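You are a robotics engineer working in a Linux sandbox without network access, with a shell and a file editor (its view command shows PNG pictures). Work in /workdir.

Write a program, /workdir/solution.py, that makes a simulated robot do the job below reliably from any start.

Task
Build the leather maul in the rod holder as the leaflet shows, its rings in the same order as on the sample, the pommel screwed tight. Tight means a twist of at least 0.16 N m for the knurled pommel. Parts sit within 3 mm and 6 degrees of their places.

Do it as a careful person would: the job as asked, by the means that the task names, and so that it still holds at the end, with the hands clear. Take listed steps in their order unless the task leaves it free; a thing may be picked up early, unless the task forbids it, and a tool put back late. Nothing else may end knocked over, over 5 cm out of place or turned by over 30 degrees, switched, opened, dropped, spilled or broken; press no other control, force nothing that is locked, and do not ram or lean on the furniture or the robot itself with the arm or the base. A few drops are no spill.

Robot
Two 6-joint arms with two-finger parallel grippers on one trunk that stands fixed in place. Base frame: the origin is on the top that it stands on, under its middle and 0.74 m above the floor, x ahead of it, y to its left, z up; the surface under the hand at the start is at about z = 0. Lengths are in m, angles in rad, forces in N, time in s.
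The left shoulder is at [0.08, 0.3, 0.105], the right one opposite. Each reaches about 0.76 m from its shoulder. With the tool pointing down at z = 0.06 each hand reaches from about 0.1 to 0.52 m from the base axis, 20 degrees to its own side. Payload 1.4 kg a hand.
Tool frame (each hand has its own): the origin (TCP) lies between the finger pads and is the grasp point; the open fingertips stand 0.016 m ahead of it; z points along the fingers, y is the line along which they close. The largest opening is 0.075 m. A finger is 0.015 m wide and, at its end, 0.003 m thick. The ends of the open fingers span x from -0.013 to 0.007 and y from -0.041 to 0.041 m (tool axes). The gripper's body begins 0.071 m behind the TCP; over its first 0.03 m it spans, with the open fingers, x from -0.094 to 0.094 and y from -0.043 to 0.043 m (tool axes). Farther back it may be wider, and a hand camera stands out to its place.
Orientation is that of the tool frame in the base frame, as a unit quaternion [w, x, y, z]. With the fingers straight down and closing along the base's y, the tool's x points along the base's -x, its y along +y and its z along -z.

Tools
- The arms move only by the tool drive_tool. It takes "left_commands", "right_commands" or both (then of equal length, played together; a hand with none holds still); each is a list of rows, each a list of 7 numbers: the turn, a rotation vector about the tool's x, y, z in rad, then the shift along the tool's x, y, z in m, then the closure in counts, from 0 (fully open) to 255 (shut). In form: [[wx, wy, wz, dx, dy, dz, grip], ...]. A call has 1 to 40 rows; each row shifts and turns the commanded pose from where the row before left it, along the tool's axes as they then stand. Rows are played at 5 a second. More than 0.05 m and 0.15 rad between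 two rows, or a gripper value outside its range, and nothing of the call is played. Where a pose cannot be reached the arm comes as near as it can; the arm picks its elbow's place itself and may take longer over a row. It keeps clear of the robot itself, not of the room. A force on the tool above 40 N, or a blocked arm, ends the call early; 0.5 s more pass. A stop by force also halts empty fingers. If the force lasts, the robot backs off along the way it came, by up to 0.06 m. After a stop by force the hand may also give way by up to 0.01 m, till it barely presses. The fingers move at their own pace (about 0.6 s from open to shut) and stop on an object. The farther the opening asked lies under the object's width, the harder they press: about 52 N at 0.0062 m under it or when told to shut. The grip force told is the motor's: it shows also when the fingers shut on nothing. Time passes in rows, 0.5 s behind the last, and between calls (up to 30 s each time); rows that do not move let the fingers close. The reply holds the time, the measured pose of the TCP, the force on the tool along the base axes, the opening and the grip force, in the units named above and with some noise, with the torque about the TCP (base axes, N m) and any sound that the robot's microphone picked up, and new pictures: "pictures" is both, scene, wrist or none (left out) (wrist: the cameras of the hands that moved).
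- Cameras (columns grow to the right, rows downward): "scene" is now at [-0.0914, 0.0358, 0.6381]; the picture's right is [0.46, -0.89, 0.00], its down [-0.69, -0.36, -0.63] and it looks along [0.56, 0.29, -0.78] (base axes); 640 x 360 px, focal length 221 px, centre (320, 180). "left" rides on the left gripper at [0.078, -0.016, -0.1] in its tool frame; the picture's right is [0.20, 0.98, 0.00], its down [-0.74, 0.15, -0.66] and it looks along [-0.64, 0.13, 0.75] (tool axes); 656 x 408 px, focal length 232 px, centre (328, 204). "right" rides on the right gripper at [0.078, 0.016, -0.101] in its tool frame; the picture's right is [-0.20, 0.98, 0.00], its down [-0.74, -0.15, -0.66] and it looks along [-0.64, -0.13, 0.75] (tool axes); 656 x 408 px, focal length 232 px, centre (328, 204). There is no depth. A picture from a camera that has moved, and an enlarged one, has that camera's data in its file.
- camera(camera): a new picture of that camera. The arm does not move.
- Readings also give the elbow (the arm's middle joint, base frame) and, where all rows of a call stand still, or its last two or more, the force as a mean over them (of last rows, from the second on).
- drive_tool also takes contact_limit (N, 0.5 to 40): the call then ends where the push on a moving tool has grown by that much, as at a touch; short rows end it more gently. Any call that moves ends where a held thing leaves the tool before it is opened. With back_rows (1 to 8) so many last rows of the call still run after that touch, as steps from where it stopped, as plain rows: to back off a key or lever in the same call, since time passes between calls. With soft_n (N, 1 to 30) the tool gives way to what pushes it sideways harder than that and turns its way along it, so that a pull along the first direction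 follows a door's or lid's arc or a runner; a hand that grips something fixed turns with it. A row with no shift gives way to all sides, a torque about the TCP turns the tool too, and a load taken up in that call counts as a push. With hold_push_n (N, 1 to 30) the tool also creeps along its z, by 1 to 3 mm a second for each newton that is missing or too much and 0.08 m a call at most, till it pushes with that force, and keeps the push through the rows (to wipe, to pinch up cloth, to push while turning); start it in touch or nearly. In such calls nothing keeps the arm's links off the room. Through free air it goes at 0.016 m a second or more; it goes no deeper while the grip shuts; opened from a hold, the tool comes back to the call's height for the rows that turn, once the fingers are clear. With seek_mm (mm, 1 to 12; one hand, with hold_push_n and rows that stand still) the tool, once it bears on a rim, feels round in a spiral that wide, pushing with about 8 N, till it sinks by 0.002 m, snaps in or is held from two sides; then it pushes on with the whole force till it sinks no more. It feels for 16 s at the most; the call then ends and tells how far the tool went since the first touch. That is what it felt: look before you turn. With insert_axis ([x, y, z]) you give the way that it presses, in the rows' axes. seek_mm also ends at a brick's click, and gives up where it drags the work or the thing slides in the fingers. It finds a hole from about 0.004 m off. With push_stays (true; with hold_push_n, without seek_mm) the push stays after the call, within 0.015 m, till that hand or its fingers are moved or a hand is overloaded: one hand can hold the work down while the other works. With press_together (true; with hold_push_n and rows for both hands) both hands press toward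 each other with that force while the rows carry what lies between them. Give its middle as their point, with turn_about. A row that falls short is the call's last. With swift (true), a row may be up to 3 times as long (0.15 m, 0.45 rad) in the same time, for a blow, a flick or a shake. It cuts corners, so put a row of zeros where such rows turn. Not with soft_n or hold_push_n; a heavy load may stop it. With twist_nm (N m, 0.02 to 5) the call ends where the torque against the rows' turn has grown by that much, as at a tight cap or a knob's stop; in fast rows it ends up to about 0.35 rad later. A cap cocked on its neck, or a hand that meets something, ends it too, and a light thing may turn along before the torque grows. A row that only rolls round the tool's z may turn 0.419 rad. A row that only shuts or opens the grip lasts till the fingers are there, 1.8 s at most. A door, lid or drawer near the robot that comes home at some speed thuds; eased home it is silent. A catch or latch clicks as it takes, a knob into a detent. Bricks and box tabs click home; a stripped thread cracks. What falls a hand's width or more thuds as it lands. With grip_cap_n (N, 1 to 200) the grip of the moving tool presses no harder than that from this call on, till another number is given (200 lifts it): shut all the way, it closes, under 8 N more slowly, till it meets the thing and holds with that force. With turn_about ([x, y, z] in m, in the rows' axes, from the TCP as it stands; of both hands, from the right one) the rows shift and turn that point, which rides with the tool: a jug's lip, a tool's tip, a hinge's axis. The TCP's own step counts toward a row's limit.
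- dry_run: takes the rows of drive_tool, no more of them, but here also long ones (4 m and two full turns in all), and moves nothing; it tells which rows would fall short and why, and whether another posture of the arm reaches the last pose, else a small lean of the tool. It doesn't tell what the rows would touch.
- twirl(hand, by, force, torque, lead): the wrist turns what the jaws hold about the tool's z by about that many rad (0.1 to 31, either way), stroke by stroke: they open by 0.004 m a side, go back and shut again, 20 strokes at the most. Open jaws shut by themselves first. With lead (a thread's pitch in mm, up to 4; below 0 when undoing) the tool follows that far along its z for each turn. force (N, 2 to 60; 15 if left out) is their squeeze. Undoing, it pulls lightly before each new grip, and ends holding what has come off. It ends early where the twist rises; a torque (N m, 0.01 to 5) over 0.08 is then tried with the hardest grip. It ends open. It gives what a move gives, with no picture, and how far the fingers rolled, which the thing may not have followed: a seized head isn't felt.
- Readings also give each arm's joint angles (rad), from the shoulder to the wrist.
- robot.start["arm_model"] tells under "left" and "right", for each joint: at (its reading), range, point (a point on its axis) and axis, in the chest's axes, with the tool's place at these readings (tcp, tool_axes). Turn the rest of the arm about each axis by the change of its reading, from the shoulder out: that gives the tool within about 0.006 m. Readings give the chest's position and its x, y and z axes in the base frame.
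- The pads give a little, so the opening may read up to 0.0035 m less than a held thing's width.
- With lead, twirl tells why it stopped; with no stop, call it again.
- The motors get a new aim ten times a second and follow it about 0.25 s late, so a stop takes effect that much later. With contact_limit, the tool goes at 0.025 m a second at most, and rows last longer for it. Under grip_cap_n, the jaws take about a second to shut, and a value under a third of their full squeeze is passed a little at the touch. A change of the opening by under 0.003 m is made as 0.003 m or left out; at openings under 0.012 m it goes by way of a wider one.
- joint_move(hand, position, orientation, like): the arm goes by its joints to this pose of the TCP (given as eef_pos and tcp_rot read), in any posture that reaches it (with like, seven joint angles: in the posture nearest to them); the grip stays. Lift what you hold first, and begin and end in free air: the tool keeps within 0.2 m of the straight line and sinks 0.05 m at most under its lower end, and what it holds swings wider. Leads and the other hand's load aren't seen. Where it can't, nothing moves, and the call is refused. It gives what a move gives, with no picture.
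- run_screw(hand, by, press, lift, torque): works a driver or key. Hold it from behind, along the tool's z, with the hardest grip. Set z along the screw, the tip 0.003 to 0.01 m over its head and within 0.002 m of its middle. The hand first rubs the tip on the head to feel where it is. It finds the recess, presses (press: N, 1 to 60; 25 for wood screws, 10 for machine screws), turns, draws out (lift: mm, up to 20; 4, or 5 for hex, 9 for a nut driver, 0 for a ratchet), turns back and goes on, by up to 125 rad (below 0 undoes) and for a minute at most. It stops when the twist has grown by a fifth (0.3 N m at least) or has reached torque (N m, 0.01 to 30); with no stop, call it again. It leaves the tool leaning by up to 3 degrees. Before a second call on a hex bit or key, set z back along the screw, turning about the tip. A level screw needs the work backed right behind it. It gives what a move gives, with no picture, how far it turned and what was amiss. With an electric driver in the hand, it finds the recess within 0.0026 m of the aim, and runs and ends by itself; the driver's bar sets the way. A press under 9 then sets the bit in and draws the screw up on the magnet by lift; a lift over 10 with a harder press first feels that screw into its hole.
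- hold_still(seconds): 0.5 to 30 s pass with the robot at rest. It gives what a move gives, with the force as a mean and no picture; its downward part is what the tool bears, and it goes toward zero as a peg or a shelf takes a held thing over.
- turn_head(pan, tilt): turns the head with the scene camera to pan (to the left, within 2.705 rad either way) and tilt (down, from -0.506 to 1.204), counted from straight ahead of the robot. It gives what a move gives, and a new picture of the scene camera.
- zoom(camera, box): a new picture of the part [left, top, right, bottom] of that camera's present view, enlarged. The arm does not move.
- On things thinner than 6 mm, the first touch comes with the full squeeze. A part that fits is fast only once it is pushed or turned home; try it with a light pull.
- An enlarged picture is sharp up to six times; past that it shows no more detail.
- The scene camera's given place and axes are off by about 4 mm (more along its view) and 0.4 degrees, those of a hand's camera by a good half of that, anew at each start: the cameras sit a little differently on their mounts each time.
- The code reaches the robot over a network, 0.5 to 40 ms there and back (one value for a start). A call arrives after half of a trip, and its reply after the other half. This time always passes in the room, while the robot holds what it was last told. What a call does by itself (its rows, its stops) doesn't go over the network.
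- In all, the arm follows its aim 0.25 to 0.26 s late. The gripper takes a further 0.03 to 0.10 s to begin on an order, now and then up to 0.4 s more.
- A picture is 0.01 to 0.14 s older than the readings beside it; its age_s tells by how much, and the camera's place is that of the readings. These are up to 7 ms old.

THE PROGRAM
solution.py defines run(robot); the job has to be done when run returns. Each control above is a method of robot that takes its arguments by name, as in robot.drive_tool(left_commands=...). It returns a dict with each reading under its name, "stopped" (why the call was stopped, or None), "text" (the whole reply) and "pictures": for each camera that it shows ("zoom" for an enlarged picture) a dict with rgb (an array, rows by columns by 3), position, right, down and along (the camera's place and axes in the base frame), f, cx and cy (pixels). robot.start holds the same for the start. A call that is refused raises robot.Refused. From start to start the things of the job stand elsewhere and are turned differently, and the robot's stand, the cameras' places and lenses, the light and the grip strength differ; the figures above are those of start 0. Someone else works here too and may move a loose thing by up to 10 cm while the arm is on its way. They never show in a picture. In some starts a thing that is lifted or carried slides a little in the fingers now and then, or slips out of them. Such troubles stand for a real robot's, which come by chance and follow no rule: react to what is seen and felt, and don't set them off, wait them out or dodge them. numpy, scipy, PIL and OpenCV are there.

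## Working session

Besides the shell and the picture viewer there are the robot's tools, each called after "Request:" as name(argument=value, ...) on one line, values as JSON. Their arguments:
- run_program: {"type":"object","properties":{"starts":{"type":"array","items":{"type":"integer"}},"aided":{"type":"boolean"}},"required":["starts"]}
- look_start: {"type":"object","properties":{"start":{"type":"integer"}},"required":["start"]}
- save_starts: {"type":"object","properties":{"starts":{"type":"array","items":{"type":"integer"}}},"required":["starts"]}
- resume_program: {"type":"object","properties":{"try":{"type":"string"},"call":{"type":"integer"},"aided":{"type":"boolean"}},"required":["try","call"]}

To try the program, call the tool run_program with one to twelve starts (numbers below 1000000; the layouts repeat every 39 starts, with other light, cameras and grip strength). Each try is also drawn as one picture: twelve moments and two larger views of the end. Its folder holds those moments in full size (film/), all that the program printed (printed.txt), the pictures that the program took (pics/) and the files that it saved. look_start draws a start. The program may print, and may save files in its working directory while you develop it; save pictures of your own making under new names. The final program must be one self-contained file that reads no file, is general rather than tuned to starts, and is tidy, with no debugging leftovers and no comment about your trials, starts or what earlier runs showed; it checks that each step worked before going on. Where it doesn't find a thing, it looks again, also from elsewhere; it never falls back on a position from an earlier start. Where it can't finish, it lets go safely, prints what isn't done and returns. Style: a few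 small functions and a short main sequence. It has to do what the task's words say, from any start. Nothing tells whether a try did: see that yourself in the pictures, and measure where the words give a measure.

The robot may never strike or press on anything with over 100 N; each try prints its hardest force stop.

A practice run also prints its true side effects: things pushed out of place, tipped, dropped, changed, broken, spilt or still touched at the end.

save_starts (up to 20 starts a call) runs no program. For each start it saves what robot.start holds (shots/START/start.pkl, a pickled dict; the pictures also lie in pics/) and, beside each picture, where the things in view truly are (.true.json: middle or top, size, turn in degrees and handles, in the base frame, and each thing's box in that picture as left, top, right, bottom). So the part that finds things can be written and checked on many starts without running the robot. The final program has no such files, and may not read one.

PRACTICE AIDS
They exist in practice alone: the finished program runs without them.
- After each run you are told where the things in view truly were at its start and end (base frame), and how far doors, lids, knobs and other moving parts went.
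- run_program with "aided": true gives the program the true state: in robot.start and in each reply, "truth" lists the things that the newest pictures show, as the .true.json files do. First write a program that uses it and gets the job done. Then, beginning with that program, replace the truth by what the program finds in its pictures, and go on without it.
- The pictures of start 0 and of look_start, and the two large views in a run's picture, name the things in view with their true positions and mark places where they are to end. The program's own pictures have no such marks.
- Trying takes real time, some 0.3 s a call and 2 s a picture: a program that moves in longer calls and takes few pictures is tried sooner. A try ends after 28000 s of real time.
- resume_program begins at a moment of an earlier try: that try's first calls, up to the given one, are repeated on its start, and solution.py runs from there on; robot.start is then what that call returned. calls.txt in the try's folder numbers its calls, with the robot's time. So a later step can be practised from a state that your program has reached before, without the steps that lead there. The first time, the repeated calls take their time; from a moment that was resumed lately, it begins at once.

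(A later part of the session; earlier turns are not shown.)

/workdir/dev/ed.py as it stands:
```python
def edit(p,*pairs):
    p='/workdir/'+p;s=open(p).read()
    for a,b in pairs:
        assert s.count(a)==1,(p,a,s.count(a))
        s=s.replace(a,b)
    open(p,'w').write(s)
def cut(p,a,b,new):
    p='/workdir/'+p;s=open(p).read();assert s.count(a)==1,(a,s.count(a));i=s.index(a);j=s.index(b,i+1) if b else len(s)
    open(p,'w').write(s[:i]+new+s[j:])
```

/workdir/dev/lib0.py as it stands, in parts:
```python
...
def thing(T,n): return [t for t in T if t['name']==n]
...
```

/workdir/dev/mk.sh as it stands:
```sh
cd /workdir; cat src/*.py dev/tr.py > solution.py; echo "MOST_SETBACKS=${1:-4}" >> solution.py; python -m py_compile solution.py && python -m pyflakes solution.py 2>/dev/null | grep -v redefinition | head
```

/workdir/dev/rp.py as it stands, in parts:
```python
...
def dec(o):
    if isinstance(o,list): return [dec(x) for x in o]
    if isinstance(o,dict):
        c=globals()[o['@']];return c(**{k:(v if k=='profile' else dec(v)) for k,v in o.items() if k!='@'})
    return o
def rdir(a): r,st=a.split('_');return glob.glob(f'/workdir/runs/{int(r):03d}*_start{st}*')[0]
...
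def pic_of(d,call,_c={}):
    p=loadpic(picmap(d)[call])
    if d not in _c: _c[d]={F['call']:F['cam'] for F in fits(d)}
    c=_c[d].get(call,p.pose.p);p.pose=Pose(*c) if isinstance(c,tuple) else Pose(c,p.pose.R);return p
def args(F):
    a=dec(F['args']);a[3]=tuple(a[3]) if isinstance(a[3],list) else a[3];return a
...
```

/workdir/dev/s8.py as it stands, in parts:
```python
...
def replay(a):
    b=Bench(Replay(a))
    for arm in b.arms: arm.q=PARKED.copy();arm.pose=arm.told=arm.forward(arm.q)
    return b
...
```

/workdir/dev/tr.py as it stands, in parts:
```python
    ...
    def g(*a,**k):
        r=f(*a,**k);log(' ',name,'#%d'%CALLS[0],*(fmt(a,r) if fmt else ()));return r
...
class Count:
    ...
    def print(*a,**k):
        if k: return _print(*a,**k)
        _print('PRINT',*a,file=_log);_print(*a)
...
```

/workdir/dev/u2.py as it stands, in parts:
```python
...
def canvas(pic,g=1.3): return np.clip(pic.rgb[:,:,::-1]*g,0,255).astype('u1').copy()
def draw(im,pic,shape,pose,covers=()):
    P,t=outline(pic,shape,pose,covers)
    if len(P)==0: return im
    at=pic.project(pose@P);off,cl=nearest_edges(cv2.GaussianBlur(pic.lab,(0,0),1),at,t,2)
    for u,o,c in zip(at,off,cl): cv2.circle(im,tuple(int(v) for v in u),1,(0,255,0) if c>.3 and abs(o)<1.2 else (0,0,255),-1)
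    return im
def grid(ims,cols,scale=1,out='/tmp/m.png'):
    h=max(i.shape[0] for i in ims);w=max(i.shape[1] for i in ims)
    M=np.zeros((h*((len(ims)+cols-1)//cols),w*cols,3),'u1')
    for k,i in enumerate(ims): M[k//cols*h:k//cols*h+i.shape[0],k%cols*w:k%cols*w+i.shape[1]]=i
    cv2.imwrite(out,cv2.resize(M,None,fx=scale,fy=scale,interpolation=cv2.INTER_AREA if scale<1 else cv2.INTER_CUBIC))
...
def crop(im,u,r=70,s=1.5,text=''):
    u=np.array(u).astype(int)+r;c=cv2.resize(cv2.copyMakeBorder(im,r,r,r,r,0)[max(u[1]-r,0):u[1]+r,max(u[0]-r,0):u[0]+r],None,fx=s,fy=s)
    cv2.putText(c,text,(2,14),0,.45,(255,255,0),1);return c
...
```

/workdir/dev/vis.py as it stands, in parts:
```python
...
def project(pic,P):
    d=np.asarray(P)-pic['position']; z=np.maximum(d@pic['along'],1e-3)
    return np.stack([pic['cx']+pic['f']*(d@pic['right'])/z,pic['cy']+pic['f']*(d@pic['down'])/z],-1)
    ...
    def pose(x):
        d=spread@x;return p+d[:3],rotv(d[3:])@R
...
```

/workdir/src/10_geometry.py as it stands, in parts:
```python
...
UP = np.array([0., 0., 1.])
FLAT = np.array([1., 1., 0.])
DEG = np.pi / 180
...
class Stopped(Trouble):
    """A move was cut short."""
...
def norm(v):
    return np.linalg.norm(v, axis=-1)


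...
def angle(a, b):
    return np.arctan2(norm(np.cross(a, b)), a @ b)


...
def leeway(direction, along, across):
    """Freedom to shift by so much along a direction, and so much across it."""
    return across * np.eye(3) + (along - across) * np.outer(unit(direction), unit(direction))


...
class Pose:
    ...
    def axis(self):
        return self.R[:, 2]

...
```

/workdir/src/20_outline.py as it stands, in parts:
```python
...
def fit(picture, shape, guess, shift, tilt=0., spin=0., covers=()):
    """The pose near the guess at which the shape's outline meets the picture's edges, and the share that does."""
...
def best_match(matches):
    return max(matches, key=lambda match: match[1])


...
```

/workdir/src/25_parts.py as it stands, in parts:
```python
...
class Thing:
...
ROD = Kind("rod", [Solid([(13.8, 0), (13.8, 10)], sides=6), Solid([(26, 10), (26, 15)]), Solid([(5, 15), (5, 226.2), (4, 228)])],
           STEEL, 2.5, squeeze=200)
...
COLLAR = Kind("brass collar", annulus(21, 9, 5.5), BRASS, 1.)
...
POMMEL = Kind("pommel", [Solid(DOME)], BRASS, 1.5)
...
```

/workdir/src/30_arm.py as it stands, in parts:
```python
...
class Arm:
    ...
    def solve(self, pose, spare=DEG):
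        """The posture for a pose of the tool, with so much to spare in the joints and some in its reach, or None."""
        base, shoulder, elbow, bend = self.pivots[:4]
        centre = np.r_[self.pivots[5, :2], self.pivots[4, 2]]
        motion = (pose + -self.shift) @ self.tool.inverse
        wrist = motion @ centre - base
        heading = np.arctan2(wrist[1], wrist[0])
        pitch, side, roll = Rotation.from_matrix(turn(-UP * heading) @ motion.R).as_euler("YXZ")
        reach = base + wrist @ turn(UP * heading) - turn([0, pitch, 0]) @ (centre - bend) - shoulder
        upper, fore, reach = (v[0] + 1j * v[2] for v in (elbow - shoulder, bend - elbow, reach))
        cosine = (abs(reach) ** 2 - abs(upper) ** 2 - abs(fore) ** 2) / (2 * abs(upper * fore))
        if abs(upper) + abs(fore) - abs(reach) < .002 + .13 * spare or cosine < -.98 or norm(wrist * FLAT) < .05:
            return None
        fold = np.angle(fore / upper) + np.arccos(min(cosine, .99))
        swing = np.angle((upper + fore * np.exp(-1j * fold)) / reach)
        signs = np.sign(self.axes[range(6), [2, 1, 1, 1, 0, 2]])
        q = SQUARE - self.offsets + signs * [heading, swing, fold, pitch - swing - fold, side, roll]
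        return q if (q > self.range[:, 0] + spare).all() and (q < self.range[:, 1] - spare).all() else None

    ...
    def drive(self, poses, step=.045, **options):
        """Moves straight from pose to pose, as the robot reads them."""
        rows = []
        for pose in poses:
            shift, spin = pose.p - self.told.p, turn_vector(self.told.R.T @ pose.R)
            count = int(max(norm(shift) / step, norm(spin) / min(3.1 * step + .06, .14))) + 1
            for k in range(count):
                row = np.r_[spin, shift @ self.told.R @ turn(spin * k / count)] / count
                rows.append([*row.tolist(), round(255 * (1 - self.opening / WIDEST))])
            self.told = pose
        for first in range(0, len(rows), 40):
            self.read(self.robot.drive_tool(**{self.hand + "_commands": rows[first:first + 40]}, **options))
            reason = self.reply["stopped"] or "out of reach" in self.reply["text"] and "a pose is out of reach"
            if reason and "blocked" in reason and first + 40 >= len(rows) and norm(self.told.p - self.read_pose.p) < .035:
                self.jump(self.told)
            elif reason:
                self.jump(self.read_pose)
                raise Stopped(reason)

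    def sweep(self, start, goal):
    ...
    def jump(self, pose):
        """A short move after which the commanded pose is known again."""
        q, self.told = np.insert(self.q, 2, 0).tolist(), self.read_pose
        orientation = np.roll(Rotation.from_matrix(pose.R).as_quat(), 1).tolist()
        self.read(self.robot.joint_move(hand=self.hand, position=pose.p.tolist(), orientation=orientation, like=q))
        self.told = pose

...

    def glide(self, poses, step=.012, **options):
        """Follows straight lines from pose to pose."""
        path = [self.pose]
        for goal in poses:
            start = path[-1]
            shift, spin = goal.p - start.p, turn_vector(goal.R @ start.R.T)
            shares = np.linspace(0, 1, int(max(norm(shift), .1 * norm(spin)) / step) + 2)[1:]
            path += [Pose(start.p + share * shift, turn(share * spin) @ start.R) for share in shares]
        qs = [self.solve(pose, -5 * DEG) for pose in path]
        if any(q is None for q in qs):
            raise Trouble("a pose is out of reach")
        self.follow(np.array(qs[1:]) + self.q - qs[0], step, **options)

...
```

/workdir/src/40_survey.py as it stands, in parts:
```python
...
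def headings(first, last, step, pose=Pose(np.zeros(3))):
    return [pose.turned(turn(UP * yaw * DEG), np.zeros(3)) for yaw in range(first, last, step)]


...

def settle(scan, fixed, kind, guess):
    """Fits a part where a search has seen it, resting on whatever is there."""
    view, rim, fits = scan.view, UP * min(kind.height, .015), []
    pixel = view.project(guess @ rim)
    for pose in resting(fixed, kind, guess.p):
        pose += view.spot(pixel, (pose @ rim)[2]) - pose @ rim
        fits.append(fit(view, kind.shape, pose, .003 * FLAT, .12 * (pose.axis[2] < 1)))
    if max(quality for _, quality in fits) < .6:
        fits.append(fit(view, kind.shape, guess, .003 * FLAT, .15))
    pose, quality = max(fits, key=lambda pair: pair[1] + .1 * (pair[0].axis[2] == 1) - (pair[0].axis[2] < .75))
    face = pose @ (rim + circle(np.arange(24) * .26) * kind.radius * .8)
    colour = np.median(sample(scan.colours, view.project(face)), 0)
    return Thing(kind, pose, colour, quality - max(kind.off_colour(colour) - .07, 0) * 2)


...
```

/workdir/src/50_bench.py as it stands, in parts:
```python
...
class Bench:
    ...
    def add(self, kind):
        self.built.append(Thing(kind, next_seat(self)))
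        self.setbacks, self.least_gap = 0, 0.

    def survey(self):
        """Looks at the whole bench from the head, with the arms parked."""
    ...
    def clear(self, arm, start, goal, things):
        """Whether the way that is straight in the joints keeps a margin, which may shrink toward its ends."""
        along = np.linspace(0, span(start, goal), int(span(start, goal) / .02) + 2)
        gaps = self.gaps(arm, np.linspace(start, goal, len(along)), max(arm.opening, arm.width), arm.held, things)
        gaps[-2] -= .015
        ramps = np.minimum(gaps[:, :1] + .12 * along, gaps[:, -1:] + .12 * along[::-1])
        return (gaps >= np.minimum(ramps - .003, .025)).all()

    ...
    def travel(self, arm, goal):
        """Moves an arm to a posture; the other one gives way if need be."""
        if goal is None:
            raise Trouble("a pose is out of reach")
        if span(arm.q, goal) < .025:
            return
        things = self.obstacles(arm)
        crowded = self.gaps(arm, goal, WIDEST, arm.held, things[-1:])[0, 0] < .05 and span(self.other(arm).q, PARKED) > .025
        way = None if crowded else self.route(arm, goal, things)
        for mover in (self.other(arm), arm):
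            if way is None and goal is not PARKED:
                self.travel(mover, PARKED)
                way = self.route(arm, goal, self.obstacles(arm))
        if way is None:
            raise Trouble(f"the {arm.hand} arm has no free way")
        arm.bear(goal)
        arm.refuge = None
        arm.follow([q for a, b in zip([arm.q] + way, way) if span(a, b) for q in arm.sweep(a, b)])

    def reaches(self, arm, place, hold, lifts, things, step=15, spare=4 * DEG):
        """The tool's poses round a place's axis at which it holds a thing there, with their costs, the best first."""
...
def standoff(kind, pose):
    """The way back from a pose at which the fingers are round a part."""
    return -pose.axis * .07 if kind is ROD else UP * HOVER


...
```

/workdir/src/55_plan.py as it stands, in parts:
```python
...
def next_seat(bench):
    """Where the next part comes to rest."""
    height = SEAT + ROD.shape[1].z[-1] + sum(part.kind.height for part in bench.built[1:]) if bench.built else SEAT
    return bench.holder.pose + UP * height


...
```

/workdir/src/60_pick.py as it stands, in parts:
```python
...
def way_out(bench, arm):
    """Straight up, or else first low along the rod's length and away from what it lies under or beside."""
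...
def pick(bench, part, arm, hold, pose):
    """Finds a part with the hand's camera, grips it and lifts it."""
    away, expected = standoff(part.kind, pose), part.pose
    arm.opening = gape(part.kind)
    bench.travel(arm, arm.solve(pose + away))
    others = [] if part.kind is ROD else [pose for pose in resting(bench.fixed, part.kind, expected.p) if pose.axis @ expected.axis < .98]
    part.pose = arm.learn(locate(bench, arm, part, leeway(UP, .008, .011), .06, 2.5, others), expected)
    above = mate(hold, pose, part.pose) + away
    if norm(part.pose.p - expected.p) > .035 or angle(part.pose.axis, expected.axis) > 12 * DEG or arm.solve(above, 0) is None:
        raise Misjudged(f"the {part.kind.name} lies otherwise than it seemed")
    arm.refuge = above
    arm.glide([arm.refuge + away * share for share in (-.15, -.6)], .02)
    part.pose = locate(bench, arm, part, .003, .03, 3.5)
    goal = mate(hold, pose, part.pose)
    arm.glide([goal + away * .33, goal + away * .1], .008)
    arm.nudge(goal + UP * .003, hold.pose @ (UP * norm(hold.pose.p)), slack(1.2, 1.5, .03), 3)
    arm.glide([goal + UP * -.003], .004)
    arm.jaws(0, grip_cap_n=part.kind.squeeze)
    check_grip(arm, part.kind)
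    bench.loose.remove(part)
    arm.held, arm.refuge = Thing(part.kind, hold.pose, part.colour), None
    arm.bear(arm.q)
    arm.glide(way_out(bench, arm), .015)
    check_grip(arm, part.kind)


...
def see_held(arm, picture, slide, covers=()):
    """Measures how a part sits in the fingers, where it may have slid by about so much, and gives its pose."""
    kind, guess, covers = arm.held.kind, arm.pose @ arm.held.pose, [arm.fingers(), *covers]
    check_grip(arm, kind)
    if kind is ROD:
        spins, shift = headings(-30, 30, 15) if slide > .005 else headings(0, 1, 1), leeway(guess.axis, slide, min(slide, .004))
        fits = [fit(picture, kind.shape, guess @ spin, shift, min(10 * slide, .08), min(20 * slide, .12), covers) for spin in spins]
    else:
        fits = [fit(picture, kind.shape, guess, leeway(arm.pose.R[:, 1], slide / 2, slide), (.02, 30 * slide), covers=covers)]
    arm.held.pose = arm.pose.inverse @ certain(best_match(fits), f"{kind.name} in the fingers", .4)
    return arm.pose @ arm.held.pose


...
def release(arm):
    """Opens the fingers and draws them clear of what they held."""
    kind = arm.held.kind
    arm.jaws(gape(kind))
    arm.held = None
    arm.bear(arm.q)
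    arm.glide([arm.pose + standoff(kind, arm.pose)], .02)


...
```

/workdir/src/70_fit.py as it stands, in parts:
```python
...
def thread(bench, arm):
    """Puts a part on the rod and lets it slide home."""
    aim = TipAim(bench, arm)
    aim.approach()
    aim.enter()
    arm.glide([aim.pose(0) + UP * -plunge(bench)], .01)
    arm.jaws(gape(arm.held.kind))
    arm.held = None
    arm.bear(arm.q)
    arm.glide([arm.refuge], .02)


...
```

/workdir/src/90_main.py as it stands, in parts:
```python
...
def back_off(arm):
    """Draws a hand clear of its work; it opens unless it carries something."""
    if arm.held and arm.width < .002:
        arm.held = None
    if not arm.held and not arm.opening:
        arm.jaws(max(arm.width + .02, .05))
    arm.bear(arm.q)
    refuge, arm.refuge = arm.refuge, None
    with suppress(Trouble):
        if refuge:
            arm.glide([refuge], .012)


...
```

```bash
cd /workdir/dev && cat s8.py; cat u2.py | head -50; ls ../runs/045_start214/pics | head -16; ls ../runs/041_start226/pics | wc -l; ls ../runs/029_start156 ../runs/021_start142 | head -30
```

```text
# real survey on the pictures of a run: python s8.py 39_159
from rp import *
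import resource,time,u2
def rss(t): print(t,resource.getrusage(0).ru_maxrss//1024,'MB','%.1fs'%time.process_time(),end=' | ')
class Replay(Stub):
    def __init__(s,a,first=0):
        Stub.__init__(s,int(a.split('_')[1])%39);s.files=[f for f in sorted(glob.glob(rdir(a)+'/pics/*.png')) if not os.path.basename(f).startswith('000')][first:]
    def next(s,name):
        f=s.files.pop(0);p=json.load(open(f[:-4]+'.json'));p['rgb']=cv2.imread(f)[:,:,::-1].copy();return {'pictures':{name:p}}
    def turn_head(s,**k): return s.next('scene')
    def zoom(s,**k): return s.next('zoom')
def replay(a):
    b=Bench(Replay(a))
    for arm in b.arms: arm.q=PARKED.copy();arm.pose=arm.told=arm.forward(arm.q)
    return b
if __name__=='__main__':
    rss('start');b=replay(sys.argv[1]);rss('bench')
    for n in('photograph','overhead','find_top','find_fixtures','ring_order','find_rod','find_round'):
        def w(*a,f=getattr(u2,n),n=n): r=f(*a);rss(n);return r
        setattr(u2,n,w)
    b.survey();print()
    print([(t.kind.name[-4:],(t.pose.p*1e3).round(),round(t.quality,2)) for t in b.loose if t.kind is ROD],len(b.loose))
import sys,json,glob,pickle,os
sys.path.insert(0,'/workdir/dev')
for f in sorted(glob.glob('/workdir/src/[0-8]*.py')): exec(compile(open(f).read(),f,'exec'))
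np.set_printoptions(precision=2,suppress=True,linewidth=170)
def loadpic(f):
    p=json.load(open(f[:-4]+'.json'));p['rgb']=cv2.imread(f)[:,:,::-1].copy();o=Picture(p);o.file=f;return o
def onplane(pic,uv,z):
    d=pic.ray(np.array(uv,float));return pic.pose.p+d*(z-pic.pose.p[2])/d[2]
def canvas(pic,g=1.3): return np.clip(pic.rgb[:,:,::-1]*g,0,255).astype('u1').copy()
def draw(im,pic,shape,pose,covers=()):
    P,t=outline(pic,shape,pose,covers)
    if len(P)==0: return im
    at=pic.project(pose@P);off,cl=nearest_edges(cv2.GaussianBlur(pic.lab,(0,0),1),at,t,2)
    for u,o,c in zip(at,off,cl): cv2.circle(im,tuple(int(v) for v in u),1,(0,255,0) if c>.3 and abs(o)<1.2 else (0,0,255),-1)
    return im
def grid(ims,cols,scale=1,out='/tmp/m.png'):
    h=max(i.shape[0] for i in ims);w=max(i.shape[1] for i in ims)
    M=np.zeros((h*((len(ims)+cols-1)//cols),w*cols,3),'u1')
    for k,i in enumerate(ims): M[k//cols*h:k//cols*h+i.shape[0],k%cols*w:k%cols*w+i.shape[1]]=i
    cv2.imwrite(out,cv2.resize(M,None,fx=scale,fy=scale,interpolation=cv2.INTER_AREA if scale<1 else cv2.INTER_CUBIC))
class Stub:
    def dry_run(s,**k): return {'text':''}
    def __init__(s,n):
        s.start=pickle.load(open(f'/workdir/shots/{n}/start.pkl','rb'))
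def arms_of(n):
    r=Stub(n);return [Arm(r,h) for h in('left','right')]
def survey_dir(n): return (glob.glob(f'/workdir/runs/029_start{156+n}')+glob.glob(f'/workdir/runs/0[12][0129]_start{117+n}')+glob.glob(f'/workdir/runs/018_start{n}'))[0]
def tiles_of(n): return [loadpic(f) for f in sorted(glob.glob(survey_dir(n)+'/pics/*zoom.png'))]
def truth_of(n):
    T=pickle.load(open(survey_dir(n)+'/truth.pkl','rb'))[0];o=[]
    for f in glob.glob(f'/workdir/shots/{n}/pics/*.true.json'):
        j=json.load(open(f));T=T+(j if isinstance(j,list) else j.get('things',[]))
    for t in T:
        if 'centre' in t and not any(u['name']==t['name'] and norm(np.subtract(u['centre'],t['centre']))<.012 for u in o): o.append(t)
    return o
def wide_of(n): return loadpic(sorted(glob.glob(survey_dir(n)+'/pics/*scene.png'))[-1])
def view_of(n,_c={}):
    if not _c: _c.update(pickle.load(open('/tmp/views.pkl','rb')))
    return Picture(_c[n])
def crop(im,u,r=70,s=1.5,text=''):
    u=np.array(u).astype(int)+r;c=cv2.resize(cv2.copyMakeBorder(im,r,r,r,r,0)[max(u[1]-r,0):u[1]+r,max(u[0]-r,0):u[0]+r],None,fx=s,fy=s)
    cv2.putText(c,text,(2,14),0,.45,(255,255,0),1);return c
def scan_of(n):
    v=view_of(n);return Scan(v,np.median(v.rgb[550:700,700:1000],(0,1)).astype('f4'))
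def parked_arms(n):
    A=arms_of(n)
    for a,q in zip(A,pickle.load(open(survey_dir(n)+'/truth.pkl','rb'))[1]): a.q=q;a.pose=a.told=a.forward(q)
    return A
KINDS={k.name:k for k in(ROD,DISC,COLLAR,RING,WASHER,POMMEL,STAND,HOLDER,MAT,LEAFLET,SAMPLE,PEDESTAL)}
def saved(n):
000_left.json
000_left.png
000_right.json
000_right.png
000_scene.json
000_scene.png
007_scene.json
007_scene.png
008_zoom.json
008_zoom.png
009_zoom.json
009_zoom.png
010_zoom.json
010_zoom.png
011_zoom.json
011_zoom.png
0
../runs/021_start142:
calls.txt
film.png
printed.txt
solution.py
truth.pkl

../runs/029_start156:
calls.txt
film.png
printed.txt
solution.py
truth.pklls: cannot access '../runs/041_start226/pics': No such file or directory
```

```bash
cd /workdir/dev && cat > t10.py <<'E'
from s8 import *
import u2
ims=[]
for st in sys.argv[1:]:
    b=replay('45_'+st);rec=[];_s=u2.settle;_f=u2.fit;cur=[]
    def f(pic,shape,*a,**k):
        r=_f(pic,shape,*a,**k);cur.append((pic,shape,r));return r
    def s(scan,fixed,kind,guess):
        cur.clear();t=_s(scan,fixed,kind,guess)
        if kind in(POMMEL,COLLAR): rec.append((t,list(cur)))
        return t
    u2.settle=s;u2.fit=f;b.survey();u2.settle=_s;u2.fit=_f
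    P=[t for t in b.loose if t.kind is POMMEL]
    for t,c in rec:
        near=P and norm((t.pose.p-P[0].pose.p)*FLAT)<.03
        print(st,t.kind.name[-6:],'*'*bool(near),(t.pose.p*1e3).round(),'%.2f'%t.quality,[('%.2f'%r[1],round(angle(r[0].axis,UP)/DEG)) for _,_,r in c])
        if near and t is P[0]:
            for pic,shape,r in (c[0],c[-1]): ims.append(crop(draw(canvas(pic,1),pic,shape,r[0]),pic.project(r[0].p+UP*.014),35,2.2,'%s %.2f'%(st,r[1])))
grid(ims,8,1,'/tmp/m%s.png'%sys.argv[1])
E
(python t10.py 214 215 216 218 > /tmp/a.txt 2>&1 &  python t10.py 219 220 222 223 > /tmp/b.txt 2>&1; wait); cat /tmp/a.txt /tmp/b.txt; python -c "
import cv2,numpy as np
a,b=cv2.imread('/tmp/m214.png'),cv2.imread('/tmp/m219.png');cv2.imwrite('/tmp/m.png',np.vstack([a,b]))"
```

```text
214 collar  [350. 540.   0.] 0.83 [('0.83', 0)]
214 collar * [176. -29.   0.] 0.46 [('0.47', 0), ('0.51', 11)]
214 pommel * [176. -27.   7.] 0.87 [('0.59', 0), ('0.87', 20)]
214 pommel  [336. 528.   7.] 0.53 [('0.39', 0), ('0.53', 5)]
214 pommel  [329. -58.   9.] 0.30 [('0.43', 0), ('0.53', 32)]
215 collar  [449. 549.   0.] 0.81 [('0.81', 0)]
215 collar * [284. -71.   7.] 0.53 [('0.39', 0), ('0.53', 27)]
215 collar  [ 400. -179.    7.] 0.35 [('0.39', 0), ('0.50', 17)]
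215 pommel * [286. -73.   7.] 0.85 [('0.47', 0), ('0.85', 27)]
215 pommel  [438. 541.   0.] 0.42 [('0.42', 0), ('0.48', 22)]
215 pommel  [399. -20.   7.] 0.40 [('0.39', 0), ('0.42', 39), ('0.56', 40)]
216 collar  [285. 482.   9.] 0.81 [('0.81', 0)]
216 collar * [ 356. -273.    0.] 0.44 [('0.44', 0), ('0.47', 19)]
216 pommel * [ 358. -272.    7.] 0.89 [('0.52', 0), ('0.89', 38)]
216 pommel  [281. 472.   9.] 0.48 [('0.48', 0), ('0.49', 6)]
218 collar * [283.  82.   9.] 0.40 [('0.40', 0), ('0.43', 4)]
218 collar  [134. 437.   0.] 0.56 [('0.56', 0), ('0.56', 2)]
218 pommel * [278.  84.   7.] 0.76 [('0.51', 0), ('0.76', 19)]
218 pommel  [133. 430.   0.] 0.31 [('0.31', 0), ('0.37', 24)]
219 collar  [344. 646.   0.] 0.84 [('0.84', 0)]
219 collar * [ 464. -188.    5.] 0.51 [('0.41', 0), ('0.52', 9), ('0.51', 10)]
219 collar  [393.  28.   7.] 0.38 [('0.32', 0), ('0.49', 15)]
219 collar  [ 325. -250.    7.] 0.45 [('0.34', 0), ('0.54', 16)]
219 pommel * [ 456. -186.    5.] 0.81 [('0.81', 22)]
219 pommel  [335. 636.   0.] 0.54 [('0.54', 0), ('0.43', 28)]
219 pommel  [395.  28.   7.] 0.58 [('0.41', 0), ('0.67', 40)]
219 pommel  [ 324. -252.    0.] 0.38 [('0.47', 0), ('0.48', 8)]
219 pommel  [ 326. -251.    7.] 0.48 [('0.46', 0), ('0.57', 40)]
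220 collar  [586. 475.   0.] 0.79 [('0.79', 0)]
220 collar * [ 393. -356.    7.] 0.46 [('0.36', 0), ('0.46', 31)]
220 collar  [198. -34.   0.] 0.14 [('0.40', 0), ('0.49', 26)]
220 collar  [262. -85.   9.] -0.05 [('0.31', 0), ('0.38', 25)]
220 pommel * [ 398. -357.    7.] 0.87 [('0.55', 0), ('0.87', 40)]
220 pommel  [572. 469.   0.] 0.40 [('0.40', 0), ('0.39', 23)]
220 pommel  [194. -32.   0.] 0.29 [('0.42', 0), ('0.46', 34)]
220 pommel  [252. -85.   9.] 0.34 [('0.45', 0), ('0.50', 33)]
222 collar  [434. 602.   0.] 0.83 [('0.83', 0)]
222 collar * [ 497. -194.    7.] 0.48 [('0.34', 0), ('0.48', 20)]
222 pommel * [ 490. -192.    7.] 0.69 [('0.54', 0), ('0.69', 13)]
222 pommel  [424. 594.   0.] 0.48 [('0.48', 0), ('0.52', 27)]
223 collar  [227. 408.   9.] 0.80 [('0.80', 0), ('0.78', 1)]
223 collar * [ 382. -313.    9.] 0.36 [('0.36', 0), ('0.45', 20), ('0.45', 22)]
223 pommel  [231. 409.   7.] 0.53 [('0.39', 0), ('0.59', 44), ('0.53', 38)]
223 pommel * [ 379. -307.    9.] 0.58 [('0.58', 0), ('0.63', 16)]
```

View /tmp/m.png

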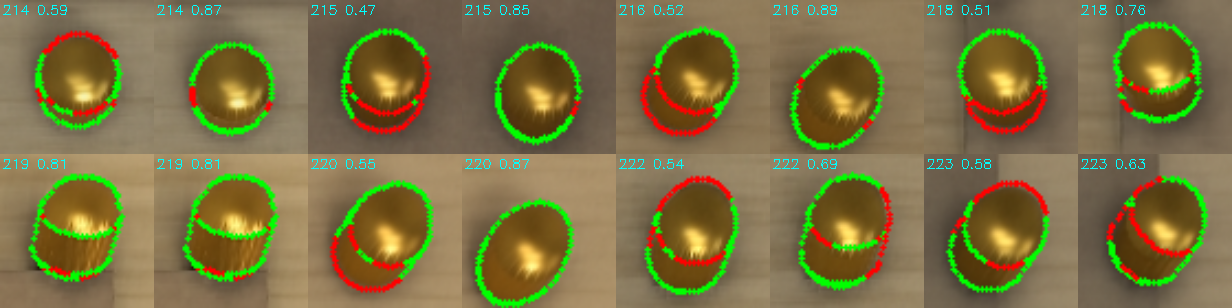

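```bash
cd /workdir/dev && python - <<'E'
from ed import edit
edit('src/40_survey.py',("""    if max(quality for _, quality in fits) < .6:
        fits.append(fit(view, kind.shape, guess, .003 * FLAT, .15))
    pose, quality = max(fits, key=lambda pair: pair[1] + .1 * (pair[0].axis[2] == 1) - (pair[0].axis[2] < .75))
""","""    askew = [fit(view, kind.shape, guess, .003 * FLAT, .15)] if best_match(fits)[1] < .6 else []
    pose, quality = max(fits + askew, key=likelihood)
    if kind is POMMEL:  # a dome's outline tells little of its tilt
        pose = max(fits, key=likelihood)[0]
"""),
('''def settle(scan''','''def likelihood(match):
    """A match's quality, with a bonus for lying flat."""
    pose, quality = match
    return quality + .1 * (pose.axis[2] == 1) - (pose.axis[2] < .75)


def settle(scan'''))
edit('src/30_arm.py',("""            if reason and "blocked" in reason and first + 40 >= len(rows) and norm(self.told.p - self.read_pose.p) < .035:
                self.jump(self.told)
            elif reason:
                self.jump(self.read_pose)
                raise Stopped(reason)
""","""            miss = norm(self.told.p - self.read_pose.p) if first + 40 >= len(rows) else np.inf
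            if reason and "blocked" in reason and miss < .035:
                self.jump(self.told)
            elif reason:
                self.jump(self.read_pose)
                if self.reply["stopped"] or miss > .012:
                    raise Stopped(reason)
"""),
('''    def glide(self, poses, step=.012, **options):
        """Follows straight lines from pose to pose."""''','''    def glide(self, poses, step=.012, enough=1., **options):
        """Follows straight lines from pose to pose, as far as they are in reach if that share is enough."""'''),
("""        qs = [self.solve(pose, -5 * DEG) for pose in path]
        if any(q is None for q in qs):
""","""        qs = list(itertools.takewhile(lambda q: q is not None, (self.solve(pose, -5 * DEG) for pose in path)))
        if len(qs) < max(enough * len(path), 2):
"""),
("or norm(wrist * FLAT) < .05:","or norm(wrist * FLAT) < .05 + .2 * min(spare, 0):"))
edit('src/60_pick.py',("    arm.glide([arm.pose + standoff(kind, arm.pose)], .02)\n","    arm.glide([arm.pose + standoff(kind, arm.pose)], .012, .5)\n"),
("    arm.glide(way_out(bench, arm), .015)\n","    arm.glide(way_out(bench, arm), .015, .6)\n"),
("""        spins, shift = headings(-30, 30, 15) if slide > .005 else headings(0, 1, 1), leeway(guess.axis, slide, min(slide, .004))
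        fits = [fit(picture, kind.shape, guess @ spin, shift, min(10 * slide, .08), min(20 * slide, .12), covers) for spin in spins]
""","""        fits = [fit(picture, kind.shape, guess, leeway(guess.axis, .004, .003), .03, .08, covers)]
        for spin in headings(-30, 30, 15) if slide > .005 else ():
            fits.append(fit(picture, kind.shape, guess @ spin, leeway(guess.axis, slide, .004), .08, .12, covers))
"""))
edit('src/70_fit.py',("""    arm.refuge = None
    release(arm)
""","""    arm.refuge = None
    bench.loose.append(Thing(ROD, next_seat(bench)))
    release(arm)
"""),("    arm.glide([arm.refuge], .02)\n","    arm.glide([arm.refuge], .02, .7)\n"))
edit('src/50_bench.py',("""        self.built.append(Thing(kind, next_seat(self)))
""","""        self.built.append(Thing(kind, next_seat(self)))
        self.loose = [thing for thing in self.loose if thing.kind is not ROD]
"""))
edit('src/90_main.py',("            arm.glide([refuge], .012)\n","            arm.glide([refuge], enough=0)\n"))
E
cat > t11.py <<'E'
from rp import *
# all rod see_held fits of run 45, old result against the new search
for st in (214,215,216,218,219,220,222,223):
    d=rdir('45_%d'%st);FF=[F for F in fits(d) if F['who']=='see_held' and F['name']=='rod']
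    for n in sorted({F['call'] for F in FF}):
        L=[F for F in FF if F['call']==n];old=max(L,key=lambda F:F['q']);A=args(L[2] if len(L)>1 else L[0]);p=pic_of(d,n);g=A[1]
        pose,q=fit(p,A[0],g,leeway(g.axis,.004,.003),.03,.08,A[5])
        e=(pose.p-dec(old['pose']).p)*1e3
        if norm(e)>1 or abs(q-old['q'])>.03: print(st,n,len(L),'old %.2f new %.2f'%(old['q'],q),e.round(1))
E
python t11.py
```

```text
215 55 4 old 0.70 new 0.66 [ 0.  0. -0.]
216 36 4 old 0.63 new 0.57 [-0.2 -0.5  0.1]
216 38 4 old 0.50 new 0.52 [ 1.2 -5.4  3.5]
216 42 1 old 0.45 new 0.47 [ 1.1 -1.1  0.1]
216 50 1 old 0.48 new 0.47 [ 1.2 -1.5  0.1]
216 61 1 old 0.46 new 0.51 [1.1 4.1 0. ]
216 67 1 old 0.46 new 0.49 [-0.6  1.1 -0.1]
216 93 1 old 0.46 new 0.41 [-0.9 -1.3 -0. ]
216 104 1 old 0.44 new 0.45 [-0.4  1.2 -0. ]
216 130 1 old 0.41 new 0.59 [0.  0.1 1.4]
216 153 4 old 0.48 new 0.49 [-3.9 -4.6  2.9]
216 155 4 old 0.55 new 0.50 [ 3.7  3.8 -2.8]
218 56 1 old 0.54 new 0.57 [-0.   0.1  0.2]
218 105 4 old 0.77 new 0.65 [ 0.1 -0.2 -0.6]
223 34 4 old 0.64 new 0.60 [ 0.4 -0.1 -0.1]
```

```bash
cd /workdir && ls /tmp/*.pkl 2>/dev/null | wc -l; sh dev/mk.sh 12; python -m pyflakes solution.py | head
```

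```text
80
python3.13: No module named pyflakes
```

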